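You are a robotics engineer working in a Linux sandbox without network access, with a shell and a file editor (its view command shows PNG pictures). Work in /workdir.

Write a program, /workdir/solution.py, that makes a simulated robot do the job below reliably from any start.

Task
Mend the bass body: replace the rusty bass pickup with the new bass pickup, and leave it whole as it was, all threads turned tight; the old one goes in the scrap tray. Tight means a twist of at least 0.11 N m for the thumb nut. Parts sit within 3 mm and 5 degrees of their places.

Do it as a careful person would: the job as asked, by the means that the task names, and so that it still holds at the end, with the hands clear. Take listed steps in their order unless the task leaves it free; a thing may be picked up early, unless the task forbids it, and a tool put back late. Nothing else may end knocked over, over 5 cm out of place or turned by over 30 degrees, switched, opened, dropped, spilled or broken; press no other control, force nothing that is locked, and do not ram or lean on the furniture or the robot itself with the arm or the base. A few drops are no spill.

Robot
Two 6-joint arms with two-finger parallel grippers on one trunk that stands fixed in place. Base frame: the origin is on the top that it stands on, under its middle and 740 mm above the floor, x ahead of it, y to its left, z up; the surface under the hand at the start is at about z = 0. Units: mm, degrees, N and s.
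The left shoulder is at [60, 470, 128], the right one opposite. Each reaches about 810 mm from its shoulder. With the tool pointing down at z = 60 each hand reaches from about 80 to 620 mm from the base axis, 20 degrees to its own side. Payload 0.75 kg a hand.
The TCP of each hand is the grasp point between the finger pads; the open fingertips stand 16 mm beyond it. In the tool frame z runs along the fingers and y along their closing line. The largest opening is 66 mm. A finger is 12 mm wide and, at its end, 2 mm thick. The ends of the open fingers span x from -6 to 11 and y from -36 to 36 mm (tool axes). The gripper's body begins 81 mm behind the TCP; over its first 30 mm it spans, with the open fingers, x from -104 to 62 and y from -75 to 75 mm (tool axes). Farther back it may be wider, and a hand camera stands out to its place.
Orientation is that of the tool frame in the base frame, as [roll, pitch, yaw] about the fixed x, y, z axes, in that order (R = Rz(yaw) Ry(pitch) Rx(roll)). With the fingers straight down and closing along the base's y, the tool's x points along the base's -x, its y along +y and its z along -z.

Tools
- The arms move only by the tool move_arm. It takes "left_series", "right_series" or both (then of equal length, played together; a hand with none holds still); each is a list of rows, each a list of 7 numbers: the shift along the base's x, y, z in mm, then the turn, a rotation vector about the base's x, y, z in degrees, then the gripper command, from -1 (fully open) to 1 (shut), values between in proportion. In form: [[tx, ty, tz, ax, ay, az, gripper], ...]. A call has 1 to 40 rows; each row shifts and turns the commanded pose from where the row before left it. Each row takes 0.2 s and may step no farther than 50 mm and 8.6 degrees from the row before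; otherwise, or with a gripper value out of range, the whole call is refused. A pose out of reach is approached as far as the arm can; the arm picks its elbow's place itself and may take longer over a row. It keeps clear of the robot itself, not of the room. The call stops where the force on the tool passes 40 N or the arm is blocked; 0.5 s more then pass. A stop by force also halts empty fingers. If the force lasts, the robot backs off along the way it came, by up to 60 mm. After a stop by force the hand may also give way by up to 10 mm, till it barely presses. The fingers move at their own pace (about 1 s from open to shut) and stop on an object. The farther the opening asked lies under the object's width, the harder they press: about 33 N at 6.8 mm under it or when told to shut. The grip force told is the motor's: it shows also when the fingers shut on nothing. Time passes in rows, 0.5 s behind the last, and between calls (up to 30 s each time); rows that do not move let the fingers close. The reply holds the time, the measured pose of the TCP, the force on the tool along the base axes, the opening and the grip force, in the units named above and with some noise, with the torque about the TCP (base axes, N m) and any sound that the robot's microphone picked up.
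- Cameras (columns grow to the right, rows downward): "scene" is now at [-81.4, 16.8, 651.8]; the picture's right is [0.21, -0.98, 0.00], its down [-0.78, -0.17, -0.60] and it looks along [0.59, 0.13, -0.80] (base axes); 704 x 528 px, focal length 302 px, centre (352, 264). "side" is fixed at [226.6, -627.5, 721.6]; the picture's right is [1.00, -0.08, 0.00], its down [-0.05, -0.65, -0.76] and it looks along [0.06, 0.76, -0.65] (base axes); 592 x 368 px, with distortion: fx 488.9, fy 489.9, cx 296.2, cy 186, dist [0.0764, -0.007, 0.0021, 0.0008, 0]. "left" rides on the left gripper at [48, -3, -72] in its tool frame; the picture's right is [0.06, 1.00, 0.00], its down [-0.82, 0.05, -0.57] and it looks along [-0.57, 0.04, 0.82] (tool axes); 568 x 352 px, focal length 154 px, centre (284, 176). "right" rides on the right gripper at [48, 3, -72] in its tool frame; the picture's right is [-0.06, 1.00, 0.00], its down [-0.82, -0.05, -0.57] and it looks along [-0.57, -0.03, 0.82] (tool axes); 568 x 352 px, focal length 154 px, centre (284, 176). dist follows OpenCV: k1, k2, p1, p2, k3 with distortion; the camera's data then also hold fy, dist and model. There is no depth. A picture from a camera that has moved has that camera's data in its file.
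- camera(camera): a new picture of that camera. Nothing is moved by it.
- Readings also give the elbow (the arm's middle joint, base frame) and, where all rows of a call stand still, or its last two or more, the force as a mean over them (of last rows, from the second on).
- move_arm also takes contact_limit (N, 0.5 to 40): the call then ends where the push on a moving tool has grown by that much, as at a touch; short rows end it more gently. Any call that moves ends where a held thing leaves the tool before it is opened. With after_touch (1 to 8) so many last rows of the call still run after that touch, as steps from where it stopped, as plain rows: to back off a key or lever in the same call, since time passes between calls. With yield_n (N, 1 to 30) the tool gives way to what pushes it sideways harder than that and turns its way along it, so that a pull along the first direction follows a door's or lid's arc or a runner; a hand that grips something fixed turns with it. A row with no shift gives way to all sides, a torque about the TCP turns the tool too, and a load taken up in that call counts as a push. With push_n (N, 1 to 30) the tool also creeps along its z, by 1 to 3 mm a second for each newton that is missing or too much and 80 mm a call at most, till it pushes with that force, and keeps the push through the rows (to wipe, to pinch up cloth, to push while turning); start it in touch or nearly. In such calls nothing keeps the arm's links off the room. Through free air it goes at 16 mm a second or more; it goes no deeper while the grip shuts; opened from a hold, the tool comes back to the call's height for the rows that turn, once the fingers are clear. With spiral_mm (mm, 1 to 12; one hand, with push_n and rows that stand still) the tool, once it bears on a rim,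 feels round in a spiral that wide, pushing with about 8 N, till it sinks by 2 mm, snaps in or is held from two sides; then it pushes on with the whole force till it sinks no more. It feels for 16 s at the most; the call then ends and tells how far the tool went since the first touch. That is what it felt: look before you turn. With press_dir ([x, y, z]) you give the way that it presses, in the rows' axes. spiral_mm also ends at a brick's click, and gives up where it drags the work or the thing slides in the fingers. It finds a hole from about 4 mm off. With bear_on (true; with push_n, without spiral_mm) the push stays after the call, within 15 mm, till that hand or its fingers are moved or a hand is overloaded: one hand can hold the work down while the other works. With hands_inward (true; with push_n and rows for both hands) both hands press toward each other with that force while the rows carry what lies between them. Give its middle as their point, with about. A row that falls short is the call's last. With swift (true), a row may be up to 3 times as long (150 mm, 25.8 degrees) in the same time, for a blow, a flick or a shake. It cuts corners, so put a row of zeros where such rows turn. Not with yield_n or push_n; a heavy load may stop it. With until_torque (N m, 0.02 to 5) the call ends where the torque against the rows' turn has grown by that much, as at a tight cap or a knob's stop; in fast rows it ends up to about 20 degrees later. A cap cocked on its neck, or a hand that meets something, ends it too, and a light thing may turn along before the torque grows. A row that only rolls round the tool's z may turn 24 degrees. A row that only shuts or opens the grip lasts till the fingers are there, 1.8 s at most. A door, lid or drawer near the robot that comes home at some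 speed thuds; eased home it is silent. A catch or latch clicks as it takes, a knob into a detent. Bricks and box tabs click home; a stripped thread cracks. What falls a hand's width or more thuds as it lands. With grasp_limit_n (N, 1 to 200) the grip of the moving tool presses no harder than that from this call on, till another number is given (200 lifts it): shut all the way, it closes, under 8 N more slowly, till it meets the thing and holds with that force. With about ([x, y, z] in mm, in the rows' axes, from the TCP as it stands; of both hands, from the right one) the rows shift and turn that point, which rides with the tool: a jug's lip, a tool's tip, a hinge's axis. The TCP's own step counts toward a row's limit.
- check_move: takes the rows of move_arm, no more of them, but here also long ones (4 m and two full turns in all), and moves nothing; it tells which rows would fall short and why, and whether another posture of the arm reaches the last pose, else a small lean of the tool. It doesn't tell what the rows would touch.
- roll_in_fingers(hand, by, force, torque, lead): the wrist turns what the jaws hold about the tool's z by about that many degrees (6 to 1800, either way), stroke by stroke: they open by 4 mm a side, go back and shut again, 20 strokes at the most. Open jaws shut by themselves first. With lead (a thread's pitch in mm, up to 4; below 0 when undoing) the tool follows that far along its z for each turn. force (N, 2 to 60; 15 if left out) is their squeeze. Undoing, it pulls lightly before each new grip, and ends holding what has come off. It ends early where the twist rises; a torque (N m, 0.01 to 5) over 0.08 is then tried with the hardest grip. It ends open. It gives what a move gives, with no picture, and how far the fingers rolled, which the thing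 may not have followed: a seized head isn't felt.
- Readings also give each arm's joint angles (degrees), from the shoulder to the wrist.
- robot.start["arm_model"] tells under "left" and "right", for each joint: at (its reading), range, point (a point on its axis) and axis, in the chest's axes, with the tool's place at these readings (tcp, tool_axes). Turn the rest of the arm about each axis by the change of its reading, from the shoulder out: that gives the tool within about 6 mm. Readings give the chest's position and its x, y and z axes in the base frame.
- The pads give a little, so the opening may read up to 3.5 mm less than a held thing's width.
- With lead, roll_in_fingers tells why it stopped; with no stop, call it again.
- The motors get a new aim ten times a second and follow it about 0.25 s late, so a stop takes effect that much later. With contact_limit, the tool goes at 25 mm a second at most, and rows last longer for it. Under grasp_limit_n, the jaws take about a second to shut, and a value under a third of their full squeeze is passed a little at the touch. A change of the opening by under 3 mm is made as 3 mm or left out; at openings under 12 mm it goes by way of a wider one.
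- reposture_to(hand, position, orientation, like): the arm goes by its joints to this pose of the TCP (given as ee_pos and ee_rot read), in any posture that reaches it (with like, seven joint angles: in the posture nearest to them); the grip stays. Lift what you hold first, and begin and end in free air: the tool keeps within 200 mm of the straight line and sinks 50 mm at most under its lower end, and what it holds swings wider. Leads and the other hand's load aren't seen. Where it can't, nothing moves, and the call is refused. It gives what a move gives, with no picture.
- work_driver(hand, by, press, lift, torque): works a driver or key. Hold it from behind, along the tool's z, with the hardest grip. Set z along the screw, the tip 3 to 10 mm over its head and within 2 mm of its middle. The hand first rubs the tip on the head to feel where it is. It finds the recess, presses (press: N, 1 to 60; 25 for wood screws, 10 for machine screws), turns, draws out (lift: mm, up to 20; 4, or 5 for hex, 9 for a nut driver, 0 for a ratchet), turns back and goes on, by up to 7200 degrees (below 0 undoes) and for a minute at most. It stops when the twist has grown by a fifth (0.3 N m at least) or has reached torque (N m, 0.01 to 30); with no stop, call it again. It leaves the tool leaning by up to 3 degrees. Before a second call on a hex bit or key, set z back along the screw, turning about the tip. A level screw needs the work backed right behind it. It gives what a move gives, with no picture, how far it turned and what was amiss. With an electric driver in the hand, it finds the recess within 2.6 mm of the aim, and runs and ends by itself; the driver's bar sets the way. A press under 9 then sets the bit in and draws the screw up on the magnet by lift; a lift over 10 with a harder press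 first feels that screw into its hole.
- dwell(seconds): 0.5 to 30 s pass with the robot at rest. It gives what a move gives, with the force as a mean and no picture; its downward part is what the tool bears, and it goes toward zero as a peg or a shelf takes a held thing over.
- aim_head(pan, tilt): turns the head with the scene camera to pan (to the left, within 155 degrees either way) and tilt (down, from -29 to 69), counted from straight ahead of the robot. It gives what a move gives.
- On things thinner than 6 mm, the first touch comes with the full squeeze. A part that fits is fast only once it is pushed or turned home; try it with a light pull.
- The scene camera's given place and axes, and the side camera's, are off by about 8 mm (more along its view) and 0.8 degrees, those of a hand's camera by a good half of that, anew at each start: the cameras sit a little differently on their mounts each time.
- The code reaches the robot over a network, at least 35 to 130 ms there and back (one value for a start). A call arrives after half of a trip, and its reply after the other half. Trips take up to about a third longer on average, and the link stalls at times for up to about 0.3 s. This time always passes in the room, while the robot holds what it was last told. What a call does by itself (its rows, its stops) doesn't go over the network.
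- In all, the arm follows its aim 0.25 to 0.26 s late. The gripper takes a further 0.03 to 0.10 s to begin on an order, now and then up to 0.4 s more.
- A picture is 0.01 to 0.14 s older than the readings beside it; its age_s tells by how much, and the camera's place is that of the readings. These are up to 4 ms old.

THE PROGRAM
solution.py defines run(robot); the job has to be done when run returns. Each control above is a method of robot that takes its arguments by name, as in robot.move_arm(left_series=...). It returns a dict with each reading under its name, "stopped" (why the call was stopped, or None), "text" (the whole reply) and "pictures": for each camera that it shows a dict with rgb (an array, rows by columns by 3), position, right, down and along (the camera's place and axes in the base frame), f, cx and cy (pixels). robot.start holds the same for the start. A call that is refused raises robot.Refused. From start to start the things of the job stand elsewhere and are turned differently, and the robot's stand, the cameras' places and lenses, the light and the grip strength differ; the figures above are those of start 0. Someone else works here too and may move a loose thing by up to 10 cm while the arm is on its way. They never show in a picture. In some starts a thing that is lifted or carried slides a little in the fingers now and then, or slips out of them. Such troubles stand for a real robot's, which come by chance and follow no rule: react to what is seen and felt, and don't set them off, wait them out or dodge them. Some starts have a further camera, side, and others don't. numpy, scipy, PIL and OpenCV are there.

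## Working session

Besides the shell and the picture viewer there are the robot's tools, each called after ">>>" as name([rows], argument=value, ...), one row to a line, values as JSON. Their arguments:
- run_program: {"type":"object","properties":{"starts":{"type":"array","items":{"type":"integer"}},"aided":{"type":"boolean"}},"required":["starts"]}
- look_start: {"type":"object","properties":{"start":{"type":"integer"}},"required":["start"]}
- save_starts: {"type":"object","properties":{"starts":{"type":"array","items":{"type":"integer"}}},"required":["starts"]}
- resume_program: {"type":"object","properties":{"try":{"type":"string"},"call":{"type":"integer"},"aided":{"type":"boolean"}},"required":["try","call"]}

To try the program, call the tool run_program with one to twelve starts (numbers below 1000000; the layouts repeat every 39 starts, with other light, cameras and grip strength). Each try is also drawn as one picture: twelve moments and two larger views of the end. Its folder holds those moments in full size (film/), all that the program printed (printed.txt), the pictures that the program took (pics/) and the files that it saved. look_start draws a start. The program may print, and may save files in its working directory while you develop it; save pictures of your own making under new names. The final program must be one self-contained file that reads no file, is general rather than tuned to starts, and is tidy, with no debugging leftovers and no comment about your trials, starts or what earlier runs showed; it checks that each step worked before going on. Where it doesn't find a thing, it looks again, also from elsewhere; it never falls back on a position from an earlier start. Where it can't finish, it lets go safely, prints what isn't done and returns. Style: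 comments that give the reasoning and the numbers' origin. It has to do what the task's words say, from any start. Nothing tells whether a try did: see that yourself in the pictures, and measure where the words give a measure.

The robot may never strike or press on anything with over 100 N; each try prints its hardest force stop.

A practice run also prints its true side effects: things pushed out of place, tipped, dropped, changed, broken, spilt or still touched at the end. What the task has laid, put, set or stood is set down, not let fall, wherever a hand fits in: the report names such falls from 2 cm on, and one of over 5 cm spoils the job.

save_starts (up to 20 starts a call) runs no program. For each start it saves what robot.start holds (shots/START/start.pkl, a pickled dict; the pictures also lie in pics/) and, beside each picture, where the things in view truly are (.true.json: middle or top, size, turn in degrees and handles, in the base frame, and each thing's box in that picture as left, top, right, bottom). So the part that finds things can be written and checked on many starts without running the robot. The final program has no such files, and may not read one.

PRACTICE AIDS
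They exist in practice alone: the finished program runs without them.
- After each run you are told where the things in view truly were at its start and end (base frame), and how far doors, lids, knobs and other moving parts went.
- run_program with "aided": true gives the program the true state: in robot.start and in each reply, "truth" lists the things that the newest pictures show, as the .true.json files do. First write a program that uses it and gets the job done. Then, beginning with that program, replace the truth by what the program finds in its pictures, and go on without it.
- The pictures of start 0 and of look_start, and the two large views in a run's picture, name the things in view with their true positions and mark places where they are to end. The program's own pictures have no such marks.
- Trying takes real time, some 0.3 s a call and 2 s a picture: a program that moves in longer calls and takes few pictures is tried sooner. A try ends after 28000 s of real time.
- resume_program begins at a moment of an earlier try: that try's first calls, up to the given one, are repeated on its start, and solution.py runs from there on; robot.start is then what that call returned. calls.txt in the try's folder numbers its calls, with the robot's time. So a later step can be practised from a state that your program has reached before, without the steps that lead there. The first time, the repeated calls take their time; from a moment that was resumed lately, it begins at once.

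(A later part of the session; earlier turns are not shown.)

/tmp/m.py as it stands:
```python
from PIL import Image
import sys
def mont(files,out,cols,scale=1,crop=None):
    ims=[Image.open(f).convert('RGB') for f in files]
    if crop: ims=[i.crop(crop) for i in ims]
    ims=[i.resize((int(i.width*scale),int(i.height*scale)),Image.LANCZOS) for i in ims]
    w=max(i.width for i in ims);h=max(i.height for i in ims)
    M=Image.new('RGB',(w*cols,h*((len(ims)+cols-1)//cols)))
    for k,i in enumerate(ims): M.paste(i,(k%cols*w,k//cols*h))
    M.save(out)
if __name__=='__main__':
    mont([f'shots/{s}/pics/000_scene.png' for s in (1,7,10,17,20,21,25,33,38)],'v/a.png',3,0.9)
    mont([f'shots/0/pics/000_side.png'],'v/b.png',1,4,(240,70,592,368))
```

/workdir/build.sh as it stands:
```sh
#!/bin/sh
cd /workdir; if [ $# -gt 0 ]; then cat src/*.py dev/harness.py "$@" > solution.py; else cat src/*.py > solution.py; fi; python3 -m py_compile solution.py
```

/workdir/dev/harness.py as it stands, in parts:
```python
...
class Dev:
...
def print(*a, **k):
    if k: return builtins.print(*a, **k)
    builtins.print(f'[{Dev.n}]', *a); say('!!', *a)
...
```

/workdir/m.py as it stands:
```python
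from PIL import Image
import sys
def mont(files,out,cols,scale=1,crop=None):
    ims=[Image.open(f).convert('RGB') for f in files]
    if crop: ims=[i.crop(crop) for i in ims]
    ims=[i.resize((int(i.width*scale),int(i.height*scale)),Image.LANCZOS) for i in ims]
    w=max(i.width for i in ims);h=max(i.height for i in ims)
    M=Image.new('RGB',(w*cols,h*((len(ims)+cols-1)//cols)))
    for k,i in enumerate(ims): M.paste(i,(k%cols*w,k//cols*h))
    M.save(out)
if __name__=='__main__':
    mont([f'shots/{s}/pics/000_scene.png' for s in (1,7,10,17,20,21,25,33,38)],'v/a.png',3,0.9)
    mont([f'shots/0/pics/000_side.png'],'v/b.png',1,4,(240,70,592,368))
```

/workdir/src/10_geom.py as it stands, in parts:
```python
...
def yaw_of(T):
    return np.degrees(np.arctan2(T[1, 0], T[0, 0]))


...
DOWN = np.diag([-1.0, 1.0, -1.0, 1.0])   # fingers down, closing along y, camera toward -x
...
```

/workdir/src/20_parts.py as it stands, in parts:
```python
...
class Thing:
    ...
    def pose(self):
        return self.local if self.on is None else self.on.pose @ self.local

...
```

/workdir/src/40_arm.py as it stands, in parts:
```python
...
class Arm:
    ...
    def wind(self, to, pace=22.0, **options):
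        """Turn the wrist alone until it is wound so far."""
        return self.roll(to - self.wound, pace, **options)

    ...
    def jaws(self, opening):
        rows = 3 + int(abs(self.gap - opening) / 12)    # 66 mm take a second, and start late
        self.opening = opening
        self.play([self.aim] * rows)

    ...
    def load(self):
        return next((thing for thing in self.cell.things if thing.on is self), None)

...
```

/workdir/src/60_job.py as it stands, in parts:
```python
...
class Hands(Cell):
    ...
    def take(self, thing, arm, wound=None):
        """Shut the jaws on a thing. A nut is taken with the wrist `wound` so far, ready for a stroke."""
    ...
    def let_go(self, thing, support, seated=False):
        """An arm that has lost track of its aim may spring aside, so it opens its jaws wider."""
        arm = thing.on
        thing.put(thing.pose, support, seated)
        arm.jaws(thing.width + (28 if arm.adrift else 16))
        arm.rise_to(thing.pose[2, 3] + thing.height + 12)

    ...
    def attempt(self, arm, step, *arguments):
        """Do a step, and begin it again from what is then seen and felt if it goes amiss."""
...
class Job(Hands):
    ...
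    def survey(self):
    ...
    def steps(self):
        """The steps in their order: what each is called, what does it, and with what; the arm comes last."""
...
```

>>> run_program(starts=[61,62,63,64,65,66,67,68,69,70,71,72])

```text
start 61: the program ran to its end; ended at 1195 s after 633 calls; force stops 0; side effects: none; picture: runs/045_start61/film.png
truly, at the start (base frame, mm): bass pickguard middle [326.0, -40.0, 49.0], turned -90.0 degrees; bass pickup middle [335.0, -70.0, 42.0], turned -90.0 degrees; bass pickup middle [483.0, 333.0, 14.0], turned 129.0 degrees; thumb nut middle [403.0, 51.0, 48.0], turned -90.0 degrees; thumb nut middle [263.0, -107.0, 48.0], turned -90.0 degrees; volume knob middle [253.0, 43.0, 53.0], turned -90.0 degrees; rusty bass pickup middle [335.0, 10.0, 42.0], turned -90.0 degrees; scrap tray top [156.0, 279.0, 4.0], turned 115.0 degrees; bass body middle [336.0, -23.0, 27.0], turned -90.0 degrees; bushing nut middle [275.0, -275.0, 20.0], turned -90.0 degrees; string retainer middle [321.0, -275.0, 14.0], turned 180.0 degrees; bushing nut middle [225.0, -275.0, 20.0], turned -90.0 degrees; bass body leaflet middle [582.0, 56.0, 139.0], turned -93.0 degrees; scrap tray middle [156.0, 279.0, 12.0], turned 115.0 degrees; parts board middle [295.0, -305.0, 10.0], turned -90.0 degrees; string nut middle [365.0, -305.0, 18.0], turned 0.0 degrees
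truly, at the end (base frame, mm): bass pickguard middle [325.0, -40.0, 49.0], turned -89.0 degrees; bass pickup middle [334.0, -71.0, 42.0], turned -89.0 degrees; bass pickup middle [333.0, 9.0, 42.0], turned 91.0 degrees; thumb nut middle [401.0, 51.0, 48.0], turned -58.0 degrees; thumb nut middle [262.0, -108.0, 48.0], turned -44.0 degrees; volume knob middle [251.0, 42.0, 53.0], turned -90.0 degrees; rusty bass pickup middle [154.0, 282.0, 18.0], turned -65.0 degrees; scrap tray top [156.0, 279.0, 4.0], turned 115.0 degrees; bushing nut middle [275.0, -275.0, 20.0], turned -90.0 degrees; bushing nut middle [225.0, -275.0, 20.0], turned -90.0 degrees; bushing nut middle [275.0, -330.0, 20.0], turned -90.0 degrees; bushing nut middle [225.0, -330.0, 20.0], turned -90.0 degrees; string retainer middle [321.0, -275.0, 14.0], turned 180.0 degrees; parts board middle [295.0, -305.0, 10.0], turned -90.0 degrees; truss rod cover middle [321.0, -329.0, 17.0], turned -90.0 degrees; scrap tray middle [156.0, 279.0, 12.0], turned 115.0 degrees
thumb nut tightened with 0.30 N m
thumb nut tightened with 0.26 N m
The bass has its new pickup and is whole again.

start 62: the program ran to its end; ended at 1096 s after 575 calls; force stops 0; side effects: none; picture: runs/045_start62/film.png
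truly, at the start (base frame, mm): bass pickguard middle [326.0, -40.0, 49.0], turned -90.0 degrees; bass pickup middle [335.0, -70.0, 42.0], turned -90.0 degrees; bass pickup middle [208.0, 253.0, 14.0], turned 104.0 degrees; thumb nut middle [403.0, 51.0, 48.0], turned -90.0 degrees; thumb nut middle [263.0, -107.0, 48.0], turned -90.0 degrees; volume knob middle [253.0, 43.0, 53.0], turned -90.0 degrees; rusty bass pickup middle [335.0, 10.0, 42.0], turned -90.0 degrees; scrap tray top [415.0, 261.0, 4.0], turned -148.0 degrees; bass body middle [336.0, -23.0, 27.0], turned -90.0 degrees; scrap tray middle [415.0, 261.0, 12.0], turned -148.0 degrees; bushing nut middle [275.0, -275.0, 20.0], turned -90.0 degrees; string retainer middle [321.0, -275.0, 14.0], turned 180.0 degrees; bushing nut middle [225.0, -275.0, 20.0], turned -90.0 degrees; parts board middle [295.0, -305.0, 10.0], turned -90.0 degrees; string nut middle [365.0, -305.0, 18.0], turned 0.0 degrees; bushing nut middle [275.0, -330.0, 20.0], turned -90.0 degrees
truly, at the end (base frame, mm): bass pickguard middle [327.0, -45.0, 49.0], turned -88.0 degrees; bass pickup middle [336.0, -75.0, 42.0], turned -88.0 degrees; bass pickup middle [334.0, 5.0, 42.0], turned 92.0 degrees; thumb nut middle [401.0, 49.0, 48.0], turned -51.0 degrees; thumb nut middle [266.0, -114.0, 48.0], turned -39.0 degrees; volume knob middle [251.0, 36.0, 53.0], turned -90.0 degrees; rusty bass pickup middle [412.0, 264.0, 18.0], turned -148.0 degrees; scrap tray top [415.0, 260.0, 4.0], turned -148.0 degrees; bushing nut middle [275.0, -275.0, 20.0], turned -90.0 degrees; bushing nut middle [225.0, -275.0, 20.0], turned -90.0 degrees; bushing nut middle [275.0, -330.0, 20.0], turned -90.0 degrees; bushing nut middle [225.0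, -330.0, 20.0], turned -90.0 degrees; string retainer middle [321.0, -275.0, 14.0], turned 180.0 degrees; truss rod cover middle [321.0, -329.0, 17.0], turned -90.0 degrees; parts board middle [295.0, -305.0, 10.0], turned -90.0 degrees; string nut middle [365.0, -305.0, 18.0], turned 0.0 degrees
the thumb nut slipped out of the fingers; trying again
thumb nut tightened with 0.28 N m
thumb nut tightened with 0.25 N m
The bass has its new pickup and is whole again.

start 63: the program ran to its end; ended at 1143 s after 594 calls; force stops 0; side effects: none; picture: runs/045_start63/film.png
truly, at the start (base frame, mm): bass pickguard middle [326.0, -40.0, 49.0], turned -90.0 degrees; bass pickup middle [335.0, -70.0, 42.0], turned -90.0 degrees; bass pickup middle [165.0, 311.0, 14.0], turned 172.0 degrees; thumb nut middle [403.0, 51.0, 48.0], turned -90.0 degrees; thumb nut middle [263.0, -107.0, 48.0], turned -90.0 degrees; volume knob middle [253.0, 43.0, 53.0], turned -90.0 degrees; rusty bass pickup middle [335.0, 10.0, 42.0], turned -90.0 degrees; scrap tray top [320.0, 252.0, 4.0], turned -8.0 degrees; bass body middle [336.0, -23.0, 27.0], turned -90.0 degrees; scrap tray middle [320.0, 252.0, 12.0], turned -8.0 degrees; bass body leaflet middle [586.0, -51.0, 139.0], turned -94.0 degrees; string retainer middle [321.0, -275.0, 14.0], turned 180.0 degrees; bushing nut middle [275.0, -275.0, 20.0], turned -90.0 degrees; bushing nut middle [225.0, -275.0, 20.0], turned -90.0 degrees; string nut middle [365.0, -305.0, 18.0], turned 0.0 degrees; parts board middle [295.0, -305.0, 10.0], turned -90.0 degrees
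truly, at the end (base frame, mm): bass pickguard middle [328.0, -38.0, 49.0], turned -89.0 degrees; bass pickup middle [336.0, -68.0, 42.0], turned -89.0 degrees; bass pickup middle [335.0, 12.0, 42.0], turned -89.0 degrees; thumb nut middle [403.0, 54.0, 48.0], turned -53.0 degrees; thumb nut middle [264.0, -106.0, 48.0], turned -37.0 degrees; volume knob middle [253.0, 44.0, 53.0], turned -90.0 degrees; rusty bass pickup middle [319.0, 255.0, 18.0], turned 172.0 degrees; scrap tray top [320.0, 252.0, 4.0], turned -8.0 degrees; bushing nut middle [275.0, -275.0, 20.0], turned -90.0 degrees; bushing nut middle [225.0, -275.0, 20.0], turned -90.0 degrees; bushing nut middle [275.0, -330.0, 20.0], turned -90.0 degrees; bushing nut middle [225.0, -330.0, 20.0], turned -90.0 degrees; string retainer middle [321.0, -275.0, 14.0], turned 180.0 degrees; parts board middle [295.0, -305.0, 10.0], turned -90.0 degrees; truss rod cover middle [321.0, -329.0, 17.0], turned -90.0 degrees; string nut middle [365.0, -305.0, 18.0], turned 0.0 degrees
thumb nut tightened with 0.28 N m
thumb nut tightened with 0.27 N m
The bass has its new pickup and is whole again.

start 64: the program ran to its end; ended at 1168 s after 593 calls; force stops 0; side effects: none; picture: runs/045_start64/film.png
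truly, at the start (base frame, mm): bass pickguard middle [326.0, 10.0, 49.0], turned -90.0 degrees; bass pickup middle [335.0, -20.0, 42.0], turned -90.0 degrees; bass pickup middle [365.0, 475.0, 14.0], turned -165.0 degrees; thumb nut middle [403.0, 101.0, 48.0], turned -90.0 degrees; thumb nut middle [263.0, -57.0, 48.0], turned -90.0 degrees; volume knob middle [253.0, 93.0, 53.0], turned -90.0 degrees; rusty bass pickup middle [335.0, 60.0, 42.0], turned -90.0 degrees; scrap tray top [194.0, 332.0, 4.0], turned 107.0 degrees; machine head middle [222.0, -528.0, 27.0], turned -180.0 degrees; bass neck leaflet middle [619.0, -590.0, 139.0], turned -90.0 degrees; truss rod cover middle [321.0, -278.0, 17.0], turned -90.0 degrees; string nut middle [365.0, -255.0, 18.0], turned 0.0 degrees; bushing nut middle [275.0, -280.0, 20.0], turned -90.0 degrees; parts board middle [295.0, -255.0, 10.0], turned -90.0 degrees; bushing nut middle [225.0, -280.0, 20.0], turned -90.0 degrees; string retainer middle [321.0, -225.0, 14.0], turned -180.0 degrees
truly, at the end (base frame, mm): bass pickguard middle [323.0, 6.0, 49.0], turned -90.0 degrees; bass pickup middle [334.0, -24.0, 42.0], turned -90.0 degrees; bass pickup middle [333.0, 56.0, 42.0], turned -89.0 degrees; thumb nut middle [401.0, 98.0, 48.0], turned -50.0 degrees; thumb nut middle [262.0, -61.0, 48.0], turned -33.0 degrees; volume knob middle [251.0, 89.0, 53.0], turned -90.0 degrees; rusty bass pickup middle [188.0, 334.0, 18.0], turned -73.0 degrees; scrap tray top [194.0, 332.0, 4.0], turned 107.0 degrees; bushing nut middle [275.0, -280.0, 20.0], turned -90.0 degrees; bushing nut middle [225.0, -280.0, 20.0], turned -90.0 degrees; bushing nut middle [275.0, -225.0, 20.0], turned -90.0 degrees; bushing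 nut middle [225.0, -225.0, 20.0], turned -90.0 degrees; truss rod cover middle [321.0, -278.0, 17.0], turned -90.0 degrees; parts board middle [295.0, -255.0, 10.0], turned -90.0 degrees; string retainer middle [321.0, -225.0, 14.0], turned -180.0 degrees; scrap tray middle [194.0, 332.0, 12.0], turned 107.0 degrees
the thumb nut didn't go in; trying again
thumb nut tightened with 0.28 N m
thumb nut tightened with 0.24 N m
The bass has its new pickup and is whole again.

start 65: the program ran to its end; ended at 1231 s after 650 calls; force stops 0; side effects: none; picture: runs/045_start65/film.png
truly, at the start (base frame, mm): bass pickguard middle [326.0, -40.0, 49.0], turned -90.0 degrees; bass pickup middle [335.0, -70.0, 42.0], turned -90.0 degrees; bass pickup middle [149.0, 323.0, 14.0], turned -111.0 degrees; thumb nut middle [403.0, 51.0, 48.0], turned -90.0 degrees; thumb nut middle [263.0, -107.0, 48.0], turned -90.0 degrees; volume knob middle [253.0, 43.0, 53.0], turned -90.0 degrees; rusty bass pickup middle [335.0, 10.0, 42.0], turned -90.0 degrees; scrap tray top [472.0, 292.0, 4.0], turned 48.0 degrees; bass body middle [336.0, -23.0, 27.0], turned -90.0 degrees; string retainer middle [321.0, -275.0, 14.0], turned 180.0 degrees; bushing nut middle [275.0, -275.0, 20.0], turned -90.0 degrees; bass body leaflet middle [627.0, -89.0, 139.0], turned -94.0 degrees; string nut middle [365.0, -305.0, 18.0], turned 0.0 degrees; bushing nut middle [225.0, -275.0, 20.0], turned -90.0 degrees; parts board middle [295.0, -305.0, 10.0], turned -90.0 degrees; truss rod cover middle [321.0, -329.0, 17.0], turned -90.0 degrees
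truly, at the end (base frame, mm): bass pickguard middle [322.0, -39.0, 49.0], turned -89.0 degrees; bass pickup middle [332.0, -69.0, 42.0], turned -88.0 degrees; bass pickup middle [329.0, 11.0, 42.0], turned -88.0 degrees; thumb nut middle [396.0, 54.0, 48.0], turned -52.0 degrees; thumb nut middle [261.0, -108.0, 48.0], turned -50.0 degrees; volume knob middle [247.0, 41.0, 53.0], turned -89.0 degrees; rusty bass pickup middle [467.0, 295.0, 18.0], turned -133.0 degrees; scrap tray top [472.0, 292.0, 4.0], turned 48.0 degrees; bushing nut middle [275.0, -275.0, 20.0], turned -90.0 degrees; bushing nut middle [225.0, -275.0, 20.0], turned -90.0 degrees; bushing nut middle [275.0, -330.0, 20.0], turned -90.0 degrees; bushing nut middle [225.0, -330.0, 20.0], turned -90.0 degrees; string retainer middle [321.0, -275.0, 14.0], turned 180.0 degrees; parts board middle [295.0, -305.0, 10.0], turned -90.0 degrees; truss rod cover middle [321.0, -329.0, 17.0], turned -90.0 degrees; string nut middle [365.0, -305.0, 18.0], turned 0.0 degrees
the new pickup is no longer where it was seen; trying again
thumb nut tightened with 0.24 N m
thumb nut tightened with 0.24 N m
The bass has its new pickup and is whole again.

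start 66: the program ran to its end; ended at 1152 s after 618 calls; force stops 0; side effects: none; picture: runs/045_start66/film.png
truly, at the start (base frame, mm): bass pickguard middle [326.0, -40.0, 49.0], turned -90.0 degrees; bass pickup middle [335.0, -70.0, 42.0], turned -90.0 degrees; bass pickup middle [428.0, 362.0, 14.0], turned 92.0 degrees; thumb nut middle [403.0, 51.0, 48.0], turned -90.0 degrees; thumb nut middle [263.0, -107.0, 48.0], turned -90.0 degrees; volume knob middle [253.0, 43.0, 53.0], turned -90.0 degrees; rusty bass pickup middle [335.0, 10.0, 42.0], turned -90.0 degrees; scrap tray top [222.0, 245.0, 4.0], turned 82.0 degrees; bass body middle [336.0, -23.0, 27.0], turned -90.0 degrees; scrap tray middle [222.0, 245.0, 12.0], turned 82.0 degrees; bushing nut middle [275.0, -275.0, 20.0], turned -90.0 degrees; bushing nut middle [225.0, -275.0, 20.0], turned -90.0 degrees; string retainer middle [321.0, -275.0, 14.0], turned 180.0 degrees; parts board middle [295.0, -305.0, 10.0], turned -90.0 degrees; string nut middle [365.0, -305.0, 18.0], turned 0.0 degrees; shipping label middle [280.0, 620.0, 75.0], turned -90.0 degrees
truly, at the end (base frame, mm): bass pickguard middle [323.0, -43.0, 49.0], turned -90.0 degrees; bass pickup middle [333.0, -73.0, 42.0], turned -89.0 degrees; bass pickup middle [333.0, 7.0, 42.0], turned 91.0 degrees; thumb nut middle [401.0, 49.0, 48.0], turned -54.0 degrees; thumb nut middle [262.0, -110.0, 48.0], turned -42.0 degrees; volume knob middle [251.0, 40.0, 53.0], turned -90.0 degrees; rusty bass pickup middle [220.0, 248.0, 18.0], turned -97.0 degrees; scrap tray top [222.0, 245.0, 4.0], turned 82.0 degrees; bushing nut middle [225.0, -275.0, 20.0], turned -90.0 degrees; bushing nut middle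 [275.0, -275.0, 20.0], turned -90.0 degrees; bushing nut middle [225.0, -330.0, 20.0], turned -90.0 degrees; bushing nut middle [275.0, -330.0, 20.0], turned -90.0 degrees; string retainer middle [321.0, -275.0, 14.0], turned 180.0 degrees; scrap tray middle [222.0, 245.0, 12.0], turned 82.0 degrees; parts board middle [295.0, -305.0, 10.0], turned -90.0 degrees; truss rod cover middle [321.0, -329.0, 17.0], turned -90.0 degrees
thumb nut tightened with 0.27 N m
thumb nut tightened with 0.24 N m
The bass has its new pickup and is whole again.

start 67: the program ran to its end; ended at 1137 s after 612 calls; force stops 0; side effects: none; picture: runs/045_start67/film.png
truly, at the start (base frame, mm): bass pickguard middle [326.0, -40.0, 49.0], turned -90.0 degrees; bass pickup middle [335.0, -70.0, 42.0], turned -90.0 degrees; bass pickup middle [430.0, 223.0, 14.0], turned -70.0 degrees; thumb nut middle [403.0, 51.0, 48.0], turned -90.0 degrees; thumb nut middle [263.0, -107.0, 48.0], turned -90.0 degrees; volume knob middle [253.0, 43.0, 53.0], turned -90.0 degrees; rusty bass pickup middle [335.0, 10.0, 42.0], turned -90.0 degrees; scrap tray top [279.0, 312.0, 4.0], turned -50.0 degrees; bass body middle [336.0, -23.0, 27.0], turned -90.0 degrees; bass body leaflet middle [579.0, -128.0, 139.0], turned -93.0 degrees; string retainer middle [321.0, -275.0, 14.0], turned 180.0 degrees; bushing nut middle [275.0, -275.0, 20.0], turned -90.0 degrees; scrap tray middle [279.0, 312.0, 12.0], turned -50.0 degrees; string nut middle [365.0, -305.0, 18.0], turned 0.0 degrees; bushing nut middle [225.0, -275.0, 20.0], turned -90.0 degrees; parts board middle [295.0, -305.0, 10.0], turned -90.0 degrees
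truly, at the end (base frame, mm): bass pickguard middle [319.0, -49.0, 49.0], turned -89.0 degrees; bass pickup middle [330.0, -78.0, 42.0], turned -89.0 degrees; bass pickup middle [328.0, 2.0, 42.0], turned -89.0 degrees; thumb nut middle [395.0, 44.0, 48.0], turned -53.0 degrees; thumb nut middle [259.0, -117.0, 48.0], turned -34.0 degrees; volume knob middle [245.0, 33.0, 53.0], turned -101.0 degrees; rusty bass pickup middle [276.0, 312.0, 18.0], turned -50.0 degrees; scrap tray top [279.0, 312.0, 4.0], turned -50.0 degrees; bushing nut middle [275.0, -275.0, 20.0], turned -90.0 degrees; bushing nut middle [225.0, -275.0, 20.0], turned -90.0 degrees; bushing nut middle [275.0, -330.0, 20.0], turned -90.0 degrees; bushing nut middle [225.0, -330.0, 20.0], turned -90.0 degrees; string retainer middle [321.0, -275.0, 14.0], turned 180.0 degrees; truss rod cover middle [321.0, -329.0, 17.0], turned -90.0 degrees; parts board middle [295.0, -305.0, 10.0], turned -90.0 degrees; scrap tray middle [279.0, 312.0, 12.0], turned -50.0 degrees
thumb nut tightened with 0.28 N m
thumb nut tightened with 0.24 N m
The bass has its new pickup and is whole again.

start 68: the program ran to its end; ended at 1109 s after 606 calls; force stops 0; side effects: none; picture: runs/045_start68/film.png
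truly, at the start (base frame, mm): bass pickguard middle [326.0, -40.0, 49.0], turned -90.0 degrees; bass pickup middle [335.0, -70.0, 42.0], turned -90.0 degrees; bass pickup middle [291.0, 420.0, 14.0], turned -43.0 degrees; thumb nut middle [403.0, 51.0, 48.0], turned -90.0 degrees; thumb nut middle [263.0, -107.0, 48.0], turned -90.0 degrees; volume knob middle [253.0, 43.0, 53.0], turned -90.0 degrees; rusty bass pickup middle [335.0, 10.0, 42.0], turned -90.0 degrees; scrap tray top [308.0, 269.0, 4.0], turned -174.0 degrees; bass body middle [336.0, -23.0, 27.0], turned -90.0 degrees; scrap tray middle [308.0, 269.0, 12.0], turned -174.0 degrees; bass body leaflet middle [593.0, -12.0, 139.0], turned -92.0 degrees; bushing nut middle [275.0, -275.0, 20.0], turned -90.0 degrees; string retainer middle [321.0, -275.0, 14.0], turned 180.0 degrees; bushing nut middle [225.0, -275.0, 20.0], turned -90.0 degrees; parts board middle [295.0, -305.0, 10.0], turned -90.0 degrees; string nut middle [365.0, -305.0, 18.0], turned 0.0 degrees
truly, at the end (base frame, mm): bass pickguard middle [325.0, -41.0, 49.0], turned -90.0 degrees; bass pickup middle [334.0, -70.0, 42.0], turned -90.0 degrees; bass pickup middle [334.0, 10.0, 42.0], turned -90.0 degrees; thumb nut middle [402.0, 51.0, 48.0], turned -50.0 degrees; thumb nut middle [262.0, -107.0, 48.0], turned -42.0 degrees; volume knob middle [252.0, 43.0, 53.0], turned -91.0 degrees; rusty bass pickup middle [306.0, 274.0, 18.0], turned -174.0 degrees; scrap tray top [308.0, 269.0, 4.0], turned -174.0 degrees; bushing nut middle [275.0, -275.0, 20.0], turned -90.0 degrees; bushing nut middle [225.0, -275.0, 20.0], turned -90.0 degrees; bushing nut middle [275.0, -330.0, 20.0], turned -90.0 degrees; bushing nut middle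 [225.0, -330.0, 20.0], turned -90.0 degrees; string retainer middle [321.0, -275.0, 14.0], turned 180.0 degrees; truss rod cover middle [321.0, -329.0, 17.0], turned -90.0 degrees; parts board middle [295.0, -305.0, 10.0], turned -90.0 degrees; scrap tray middle [308.0, 269.0, 12.0], turned -174.0 degrees
thumb nut tightened with 0.27 N m
thumb nut tightened with 0.24 N m
The bass has its new pickup and is whole again.

start 69: the program ran to its end; ended at 1205 s after 596 calls; force stops 0; side effects: none; picture: runs/045_start69/film.png
truly, at the start (base frame, mm): bass pickguard middle [326.0, -40.0, 49.0], turned -90.0 degrees; bass pickup middle [335.0, -70.0, 42.0], turned -90.0 degrees; bass pickup middle [323.0, 487.0, 14.0], turned -129.0 degrees; thumb nut middle [403.0, 51.0, 48.0], turned -90.0 degrees; thumb nut middle [263.0, -107.0, 48.0], turned -90.0 degrees; volume knob middle [253.0, 43.0, 53.0], turned -90.0 degrees; rusty bass pickup middle [335.0, 10.0, 42.0], turned -90.0 degrees; scrap tray top [403.0, 273.0, 4.0], turned -49.0 degrees; bass body middle [336.0, -23.0, 27.0], turned -90.0 degrees; bass body leaflet middle [601.0, -101.0, 139.0], turned -99.0 degrees; string retainer middle [321.0, -275.0, 14.0], turned 180.0 degrees; bushing nut middle [275.0, -275.0, 20.0], turned -90.0 degrees; bushing nut middle [225.0, -275.0, 20.0], turned -90.0 degrees; string nut middle [365.0, -305.0, 18.0], turned 0.0 degrees; parts board middle [295.0, -305.0, 10.0], turned -90.0 degrees; truss rod cover middle [321.0, -329.0, 17.0], turned -90.0 degrees
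truly, at the end (base frame, mm): bass pickguard middle [324.0, -39.0, 49.0], turned -89.0 degrees; bass pickup middle [333.0, -70.0, 42.0], turned -89.0 degrees; bass pickup middle [331.0, 10.0, 42.0], turned -89.0 degrees; thumb nut middle [398.0, 53.0, 48.0], turned -54.0 degrees; thumb nut middle [262.0, -109.0, 48.0], turned -35.0 degrees; volume knob middle [248.0, 41.0, 53.0], turned -89.0 degrees; rusty bass pickup middle [402.0, 272.0, 18.0], turned -49.0 degrees; scrap tray top [403.0, 273.0, 4.0], turned -49.0 degrees; bushing nut middle [275.0, -275.0, 20.0], turned -90.0 degrees; bushing nut middle [225.0, -275.0, 20.0], turned -90.0 degrees; bushing nut middle [275.0, -330.0, 20.0], turned -90.0 degrees; bushing nut middle [225.0, -330.0, 20.0], turned -90.0 degrees; string retainer middle [321.0, -275.0, 14.0], turned 180.0 degrees; parts board middle [295.0, -305.0, 10.0], turned -90.0 degrees; truss rod cover middle [321.0, -329.0, 17.0], turned -90.0 degrees; string nut middle [365.0, -305.0, 18.0], turned 0.0 degrees
thumb nut tightened with 0.26 N m
thumb nut tightened with 0.24 N m
The bass has its new pickup and is whole again.

start 70: the program ran to its end; ended at 1135 s after 617 calls; force stops 0; side effects: none; picture: runs/045_start70/film.png
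truly, at the start (base frame, mm): bass pickguard middle [326.0, -40.0, 49.0], turned -90.0 degrees; bass pickup middle [335.0, -70.0, 42.0], turned -90.0 degrees; bass pickup middle [409.0, 309.0, 14.0], turned -119.0 degrees; thumb nut middle [403.0, 51.0, 48.0], turned -90.0 degrees; thumb nut middle [263.0, -107.0, 48.0], turned -90.0 degrees; volume knob middle [253.0, 43.0, 53.0], turned -90.0 degrees; rusty bass pickup middle [335.0, 10.0, 42.0], turned -90.0 degrees; scrap tray top [177.0, 236.0, 4.0], turned -90.0 degrees; bass body middle [336.0, -23.0, 27.0], turned -90.0 degrees; bass body leaflet middle [603.0, 14.0, 139.0], turned -84.0 degrees; string retainer middle [321.0, -275.0, 14.0], turned 180.0 degrees; bushing nut middle [275.0, -275.0, 20.0], turned -90.0 degrees; bushing nut middle [225.0, -275.0, 20.0], turned -90.0 degrees; string nut middle [365.0, -305.0, 18.0], turned 0.0 degrees; parts board middle [295.0, -305.0, 10.0], turned -90.0 degrees; scrap tray middle [177.0, 236.0, 12.0], turned -90.0 degrees
truly, at the end (base frame, mm): bass pickguard middle [323.0, -43.0, 49.0], turned -89.0 degrees; bass pickup middle [334.0, -73.0, 42.0], turned -89.0 degrees; bass pickup middle [332.0, 7.0, 42.0], turned -89.0 degrees; thumb nut middle [400.0, 49.0, 48.0], turned -16.0 degrees; thumb nut middle [262.0, -111.0, 48.0], turned -40.0 degrees; volume knob middle [250.0, 39.0, 53.0], turned -89.0 degrees; rusty bass pickup middle [173.0, 240.0, 18.0], turned -91.0 degrees; scrap tray top [177.0, 236.0, 4.0], turned -90.0 degrees; bushing nut middle [275.0, -275.0, 20.0], turned -90.0 degrees; bushing nut middle [225.0, -275.0, 20.0], turned -90.0 degrees; bushing nut middle [275.0, -330.0, 20.0], turned -90.0 degrees; bushing nut middle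 [225.0, -330.0, 20.0], turned -90.0 degrees; string retainer middle [321.0, -275.0, 14.0], turned 180.0 degrees; truss rod cover middle [321.0, -329.0, 17.0], turned -90.0 degrees; parts board middle [295.0, -305.0, 10.0], turned -90.0 degrees; string nut middle [365.0, -305.0, 18.0], turned 0.0 degrees
the new pickup is no longer where it was seen; trying again
thumb nut tightened with 0.27 N m
thumb nut tightened with 0.28 N m
The bass has its new pickup and is whole again.

start 71: the program ran to its end; ended at 1287 s after 677 calls; force stops 0; side effects: none; picture: runs/045_start71/film.png
truly, at the start (base frame, mm): bass pickguard middle [326.0, -40.0, 49.0], turned -90.0 degrees; bass pickup middle [335.0, -70.0, 42.0], turned -90.0 degrees; bass pickup middle [395.0, 247.0, 14.0], turned 178.0 degrees; thumb nut middle [403.0, 51.0, 48.0], turned -90.0 degrees; thumb nut middle [263.0, -107.0, 48.0], turned -90.0 degrees; volume knob middle [253.0, 43.0, 53.0], turned -90.0 degrees; rusty bass pickup middle [335.0, 10.0, 42.0], turned -90.0 degrees; scrap tray top [287.0, 271.0, 4.0], turned -9.0 degrees; bass body middle [336.0, -22.0, 27.0], turned -90.0 degrees; scrap tray middle [287.0, 271.0, 12.0], turned -9.0 degrees; bushing nut middle [275.0, -275.0, 20.0], turned -90.0 degrees; string retainer middle [321.0, -275.0, 14.0], turned -180.0 degrees; bushing nut middle [225.0, -275.0, 20.0], turned -90.0 degrees; parts board middle [295.0, -305.0, 10.0], turned -90.0 degrees; string nut middle [365.0, -305.0, 18.0], turned 0.0 degrees; bushing nut middle [275.0, -330.0, 20.0], turned -90.0 degrees
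truly, at the end (base frame, mm): bass pickguard middle [316.0, -48.0, 49.0], turned -87.0 degrees; bass pickup middle [328.0, -77.0, 42.0], turned -87.0 degrees; bass pickup middle [324.0, 3.0, 42.0], turned -87.0 degrees; thumb nut middle [390.0, 47.0, 48.0], turned -95.0 degrees; thumb nut middle [257.0, -117.0, 48.0], turned 96.0 degrees; volume knob middle [240.0, 32.0, 53.0], turned -87.0 degrees; rusty bass pickup middle [285.0, 277.0, 18.0], turned 171.0 degrees; scrap tray top [287.0, 271.0, 4.0], turned -9.0 degrees; bushing nut middle [275.0, -275.0, 20.0], turned -90.0 degrees; bushing nut middle [225.0, -275.0, 20.0], turned -90.0 degrees; bushing nut middle [275.0, -330.0, 20.0], turned -90.0 degrees; bushing nut middle [225.0, -330.0, 20.0], turned -90.0 degrees; string retainer middle [321.0, -275.0, 14.0], turned -180.0 degrees; truss rod cover middle [321.0, -328.0, 17.0], turned -90.0 degrees; parts board middle [295.0, -305.0, 10.0], turned -90.0 degrees; scrap tray middle [287.0, 271.0, 12.0], turned -9.0 degrees
the thumb nut slipped out of the fingers; trying again
the thumb nut slipped out of the fingers; trying again
the pickguard didn't go in; trying again
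thumb nut tightened with 0.27 N m
the thumb nut didn't go in; trying again
thumb nut tightened with 0.25 N m
The bass has its new pickup and is whole again.

start 72: the program ran to its end; ended at 1112 s after 606 calls; force stops 0; side effects: none; picture: runs/045_start72/film.png
truly, at the start (base frame, mm): bass pickguard middle [326.0, -40.0, 49.0], turned -90.0 degrees; bass pickup middle [335.0, -70.0, 42.0], turned -90.0 degrees; bass pickup middle [348.0, 282.0, 14.0], turned -40.0 degrees; thumb nut middle [403.0, 51.0, 48.0], turned -90.0 degrees; thumb nut middle [263.0, -107.0, 48.0], turned -90.0 degrees; volume knob middle [253.0, 43.0, 53.0], turned -90.0 degrees; rusty bass pickup middle [335.0, 10.0, 42.0], turned -90.0 degrees; scrap tray top [170.0, 255.0, 4.0], turned -66.0 degrees; bass body middle [336.0, -23.0, 27.0], turned -90.0 degrees; scrap tray middle [170.0, 255.0, 12.0], turned -66.0 degrees; bushing nut middle [275.0, -275.0, 20.0], turned -90.0 degrees; string retainer middle [321.0, -275.0, 14.0], turned 180.0 degrees; bushing nut middle [225.0, -275.0, 20.0], turned -90.0 degrees; bass body leaflet middle [610.0, -114.0, 139.0], turned -95.0 degrees; parts board middle [295.0, -305.0, 10.0], turned -90.0 degrees; string nut middle [365.0, -305.0, 18.0], turned 0.0 degrees
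truly, at the end (base frame, mm): bass pickguard middle [325.0, -45.0, 49.0], turned -89.0 degrees; bass pickup middle [334.0, -75.0, 42.0], turned -89.0 degrees; bass pickup middle [333.0, 5.0, 42.0], turned -89.0 degrees; thumb nut middle [400.0, 48.0, 48.0], turned -57.0 degrees; thumb nut middle [262.0, -113.0, 48.0], turned -38.0 degrees; volume knob middle [250.0, 37.0, 53.0], turned -89.0 degrees; rusty bass pickup middle [166.0, 258.0, 18.0], turned -65.0 degrees; scrap tray top [170.0, 255.0, 4.0], turned -66.0 degrees; bushing nut middle [225.0, -275.0, 20.0], turned -90.0 degrees; bushing nut middle [275.0, -275.0, 20.0], turned -90.0 degrees; bushing nut middle [225.0, -330.0, 20.0], turned -90.0 degrees; bushing nut middle [275.0, -330.0, 20.0], turned -90.0 degrees; string retainer middle [321.0, -275.0, 14.0], turned 180.0 degrees; parts board middle [295.0, -305.0, 10.0], turned -90.0 degrees; truss rod cover middle [321.0, -329.0, 17.0], turned -90.0 degrees; scrap tray middle [170.0, 255.0, 12.0], turned -66.0 degrees
thumb nut tightened with 0.27 N m
thumb nut tightened with 0.24 N m
The bass has its new pickup and is whole again.
```

```bash
cd /workdir; cat > dev/k1.py <<'E'
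def ky(j):
    r=j.robot.camera(camera='left'); Dev.n+=1
    return [(t['yaw'],t['tilt']) for t in r['truth'] if t['name']=='volume knob']
def exp(j,L,R):
    j.to_do=[('x',)]; j.survey(); j.to_do=j.steps()
    j.attempt(L,j.knob_off,L)
    k=j.knob; j.take(k,L); w0=L.wound
    for d in range(0,50,3):
        L.jaws(28); L.wind(w0+d); y0=ky(j); L.jaws(0); g=L.gap; L.jaws(0)
        print('d',d,'hand yaw %.1f'%yaw_of(L.pose@DOWN),'gap',g,L.gap,'knob',y0,ky(j))
    j.let_go(k,j.body)
E
./build.sh dev/k1.py
```

```text
(no output)
```

>>> run_program(starts=[28], aided=true)

```text
start 28: the program ran to its end; ended at 169 s after 149 calls; force stops 0; side effects: none; picture: runs/046_start28/film.png
truly, at the start (base frame, mm): bass pickguard middle [326.0, -40.0, 49.0], turned -90.0 degrees; bass pickup middle [335.0, -70.0, 42.0], turned -90.0 degrees; bass pickup middle [430.0, 223.0, 14.0], turned -70.0 degrees; thumb nut middle [403.0, 51.0, 48.0], turned -90.0 degrees; thumb nut middle [263.0, -107.0, 48.0], turned -90.0 degrees; volume knob middle [253.0, 43.0, 53.0], turned -90.0 degrees; rusty bass pickup middle [335.0, 10.0, 42.0], turned -90.0 degrees; scrap tray top [279.0, 312.0, 4.0], turned -50.0 degrees; bass body middle [336.0, -23.0, 27.0], turned -90.0 degrees; scrap tray middle [279.0, 312.0, 12.0], turned -50.0 degrees; bass body leaflet middle [579.0, -128.0, 139.0], turned -93.0 degrees; string retainer middle [321.0, -275.0, 14.0], turned 180.0 degrees; bushing nut middle [275.0, -275.0, 20.0], turned -90.0 degrees; string nut middle [365.0, -305.0, 18.0], turned 0.0 degrees; bushing nut middle [225.0, -275.0, 20.0], turned -90.0 degrees; parts board middle [295.0, -305.0, 10.0], turned -90.0 degrees
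truly, at the end (base frame, mm): bass pickguard middle [326.0, -40.0, 49.0], turned -90.0 degrees; bass pickup middle [335.0, -70.0, 42.0], turned -90.0 degrees; bass pickup middle [430.0, 223.0, 14.0], turned -70.0 degrees; thumb nut middle [403.0, 51.0, 48.0], turned -90.0 degrees; thumb nut middle [263.0, -107.0, 48.0], turned -90.0 degrees; volume knob middle [274.0, 114.0, 50.0], turned -97.0 degrees; rusty bass pickup middle [335.0, 10.0, 42.0], turned -90.0 degrees; scrap tray top [279.0, 312.0, 4.0], turned -50.0 degrees; bass body middle [336.0, -23.0, 27.0], turned -90.0 degrees; bushing nut middle [275.0, -275.0, 20.0], turned -90.0 degrees; bushing nut middle [225.0, -275.0, 20.0], turned -90.0 degrees; bushing nut middle [275.0, -330.0, 20.0], turned -90.0 degrees; bushing nut middle [225.0, -330.0, 20.0], turned -90.0 degrees; string retainer middle [321.0, -275.0, 14.0], turned 180.0 degrees; truss rod cover middle [321.0, -329.0, 17.0], turned -90.0 degrees; parts board middle [295.0, -305.0, 10.0], turned -90.0 degrees
[51] d 0 hand yaw -1.0 gap 20.1 20.1 knob [(-91.0, 0)] [(-91.0, 0)]
[57] d 3 hand yaw 1.5 gap 19.8 19.8 knob [(-91.0, 0)] [(-91.0, 0)]
[63] d 6 hand yaw 4.8 gap 19.8 19.8 knob [(-91.0, 0)] [(-91.0, 1)]
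[69] d 9 hand yaw 8.2 gap 19.1 19.1 knob [(-91.0, 0)] [(-91.0, 1)]
[75] d 12 hand yaw 10.8 gap 18.8 18.8 knob [(-91.0, 0)] [(-91.0, 1)]
[81] d 15 hand yaw 14.1 gap 18.8 18.8 knob [(-91.0, 0)] [(-92.0, 0)]
[87] d 18 hand yaw 16.9 gap 18.5 18.5 knob [(-92.0, 0)] [(-94.0, 0)]
[93] d 21 hand yaw 19.7 gap 18.5 18.5 knob [(-94.0, 0)] [(-94.0, 0)]
[99] d 24 hand yaw 23.0 gap 18.5 18.5 knob [(-94.0, 0)] [(-94.0, 0)]
[105] d 27 hand yaw 25.6 gap 18.8 18.8 knob [(-94.0, 0)] [(-94.0, 0)]
[111] d 30 hand yaw 29.0 gap 18.8 18.8 knob [(-94.0, 0)] [(-94.0, 0)]
[117] d 33 hand yaw 31.7 gap 18.8 18.8 knob [(-94.0, 0)] [(-94.0, 0)]
[123] d 36 hand yaw 34.9 gap 18.5 18.5 knob [(-95.0, 0)] [(-98.0, 0)]
[129] d 39 hand yaw 37.8 gap 18.5 18.5 knob [(-98.0, 0)] [(-98.0, 0)]
[135] d 42 hand yaw 40.6 gap 18.5 18.5 knob [(-98.0, 0)] [(-98.0, 0)]
[141] d 45 hand yaw 43.8 gap 18.5 18.5 knob [(-98.0, 0)] [(-97.0, 1)]
[147] d 48 hand yaw 47.1 gap 18.2 18.2 knob [(-97.0, 0)] [(-97.0, 1)]
```

```bash
cd /workdir && python3 - <<'E'
import pickle,numpy as np
D=pickle.load(open('runs/046_start28/log.pkl','rb'))
tr={int(l.split()[0]):l for l in open('runs/046_start28/trace.txt') if l[0].isdigit() and ' L ' in l[:8]}
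for e in D['log']:
    if e['control']=='camera' and e['n']>48 and e['n']%6==3:
        t=[t for t in e['truth'] if t['name']=='volume knob'][0]
        print(e['n'],t['centre'],t['size'],tr[e['n']-1].split('[')[1][:34],tr[e['n']-1].split()[-1])
E
python3 -c "
from m import mont
import glob
fs=sorted(glob.glob('runs/046_start28/pics/*_left.png'))
mont([fs[i] for i in (-33,-27,-19,-11,-1)]+[fs[-36]],'v/a.png',3,3,(214,70,354,190))"
```

```text
(no output)
```

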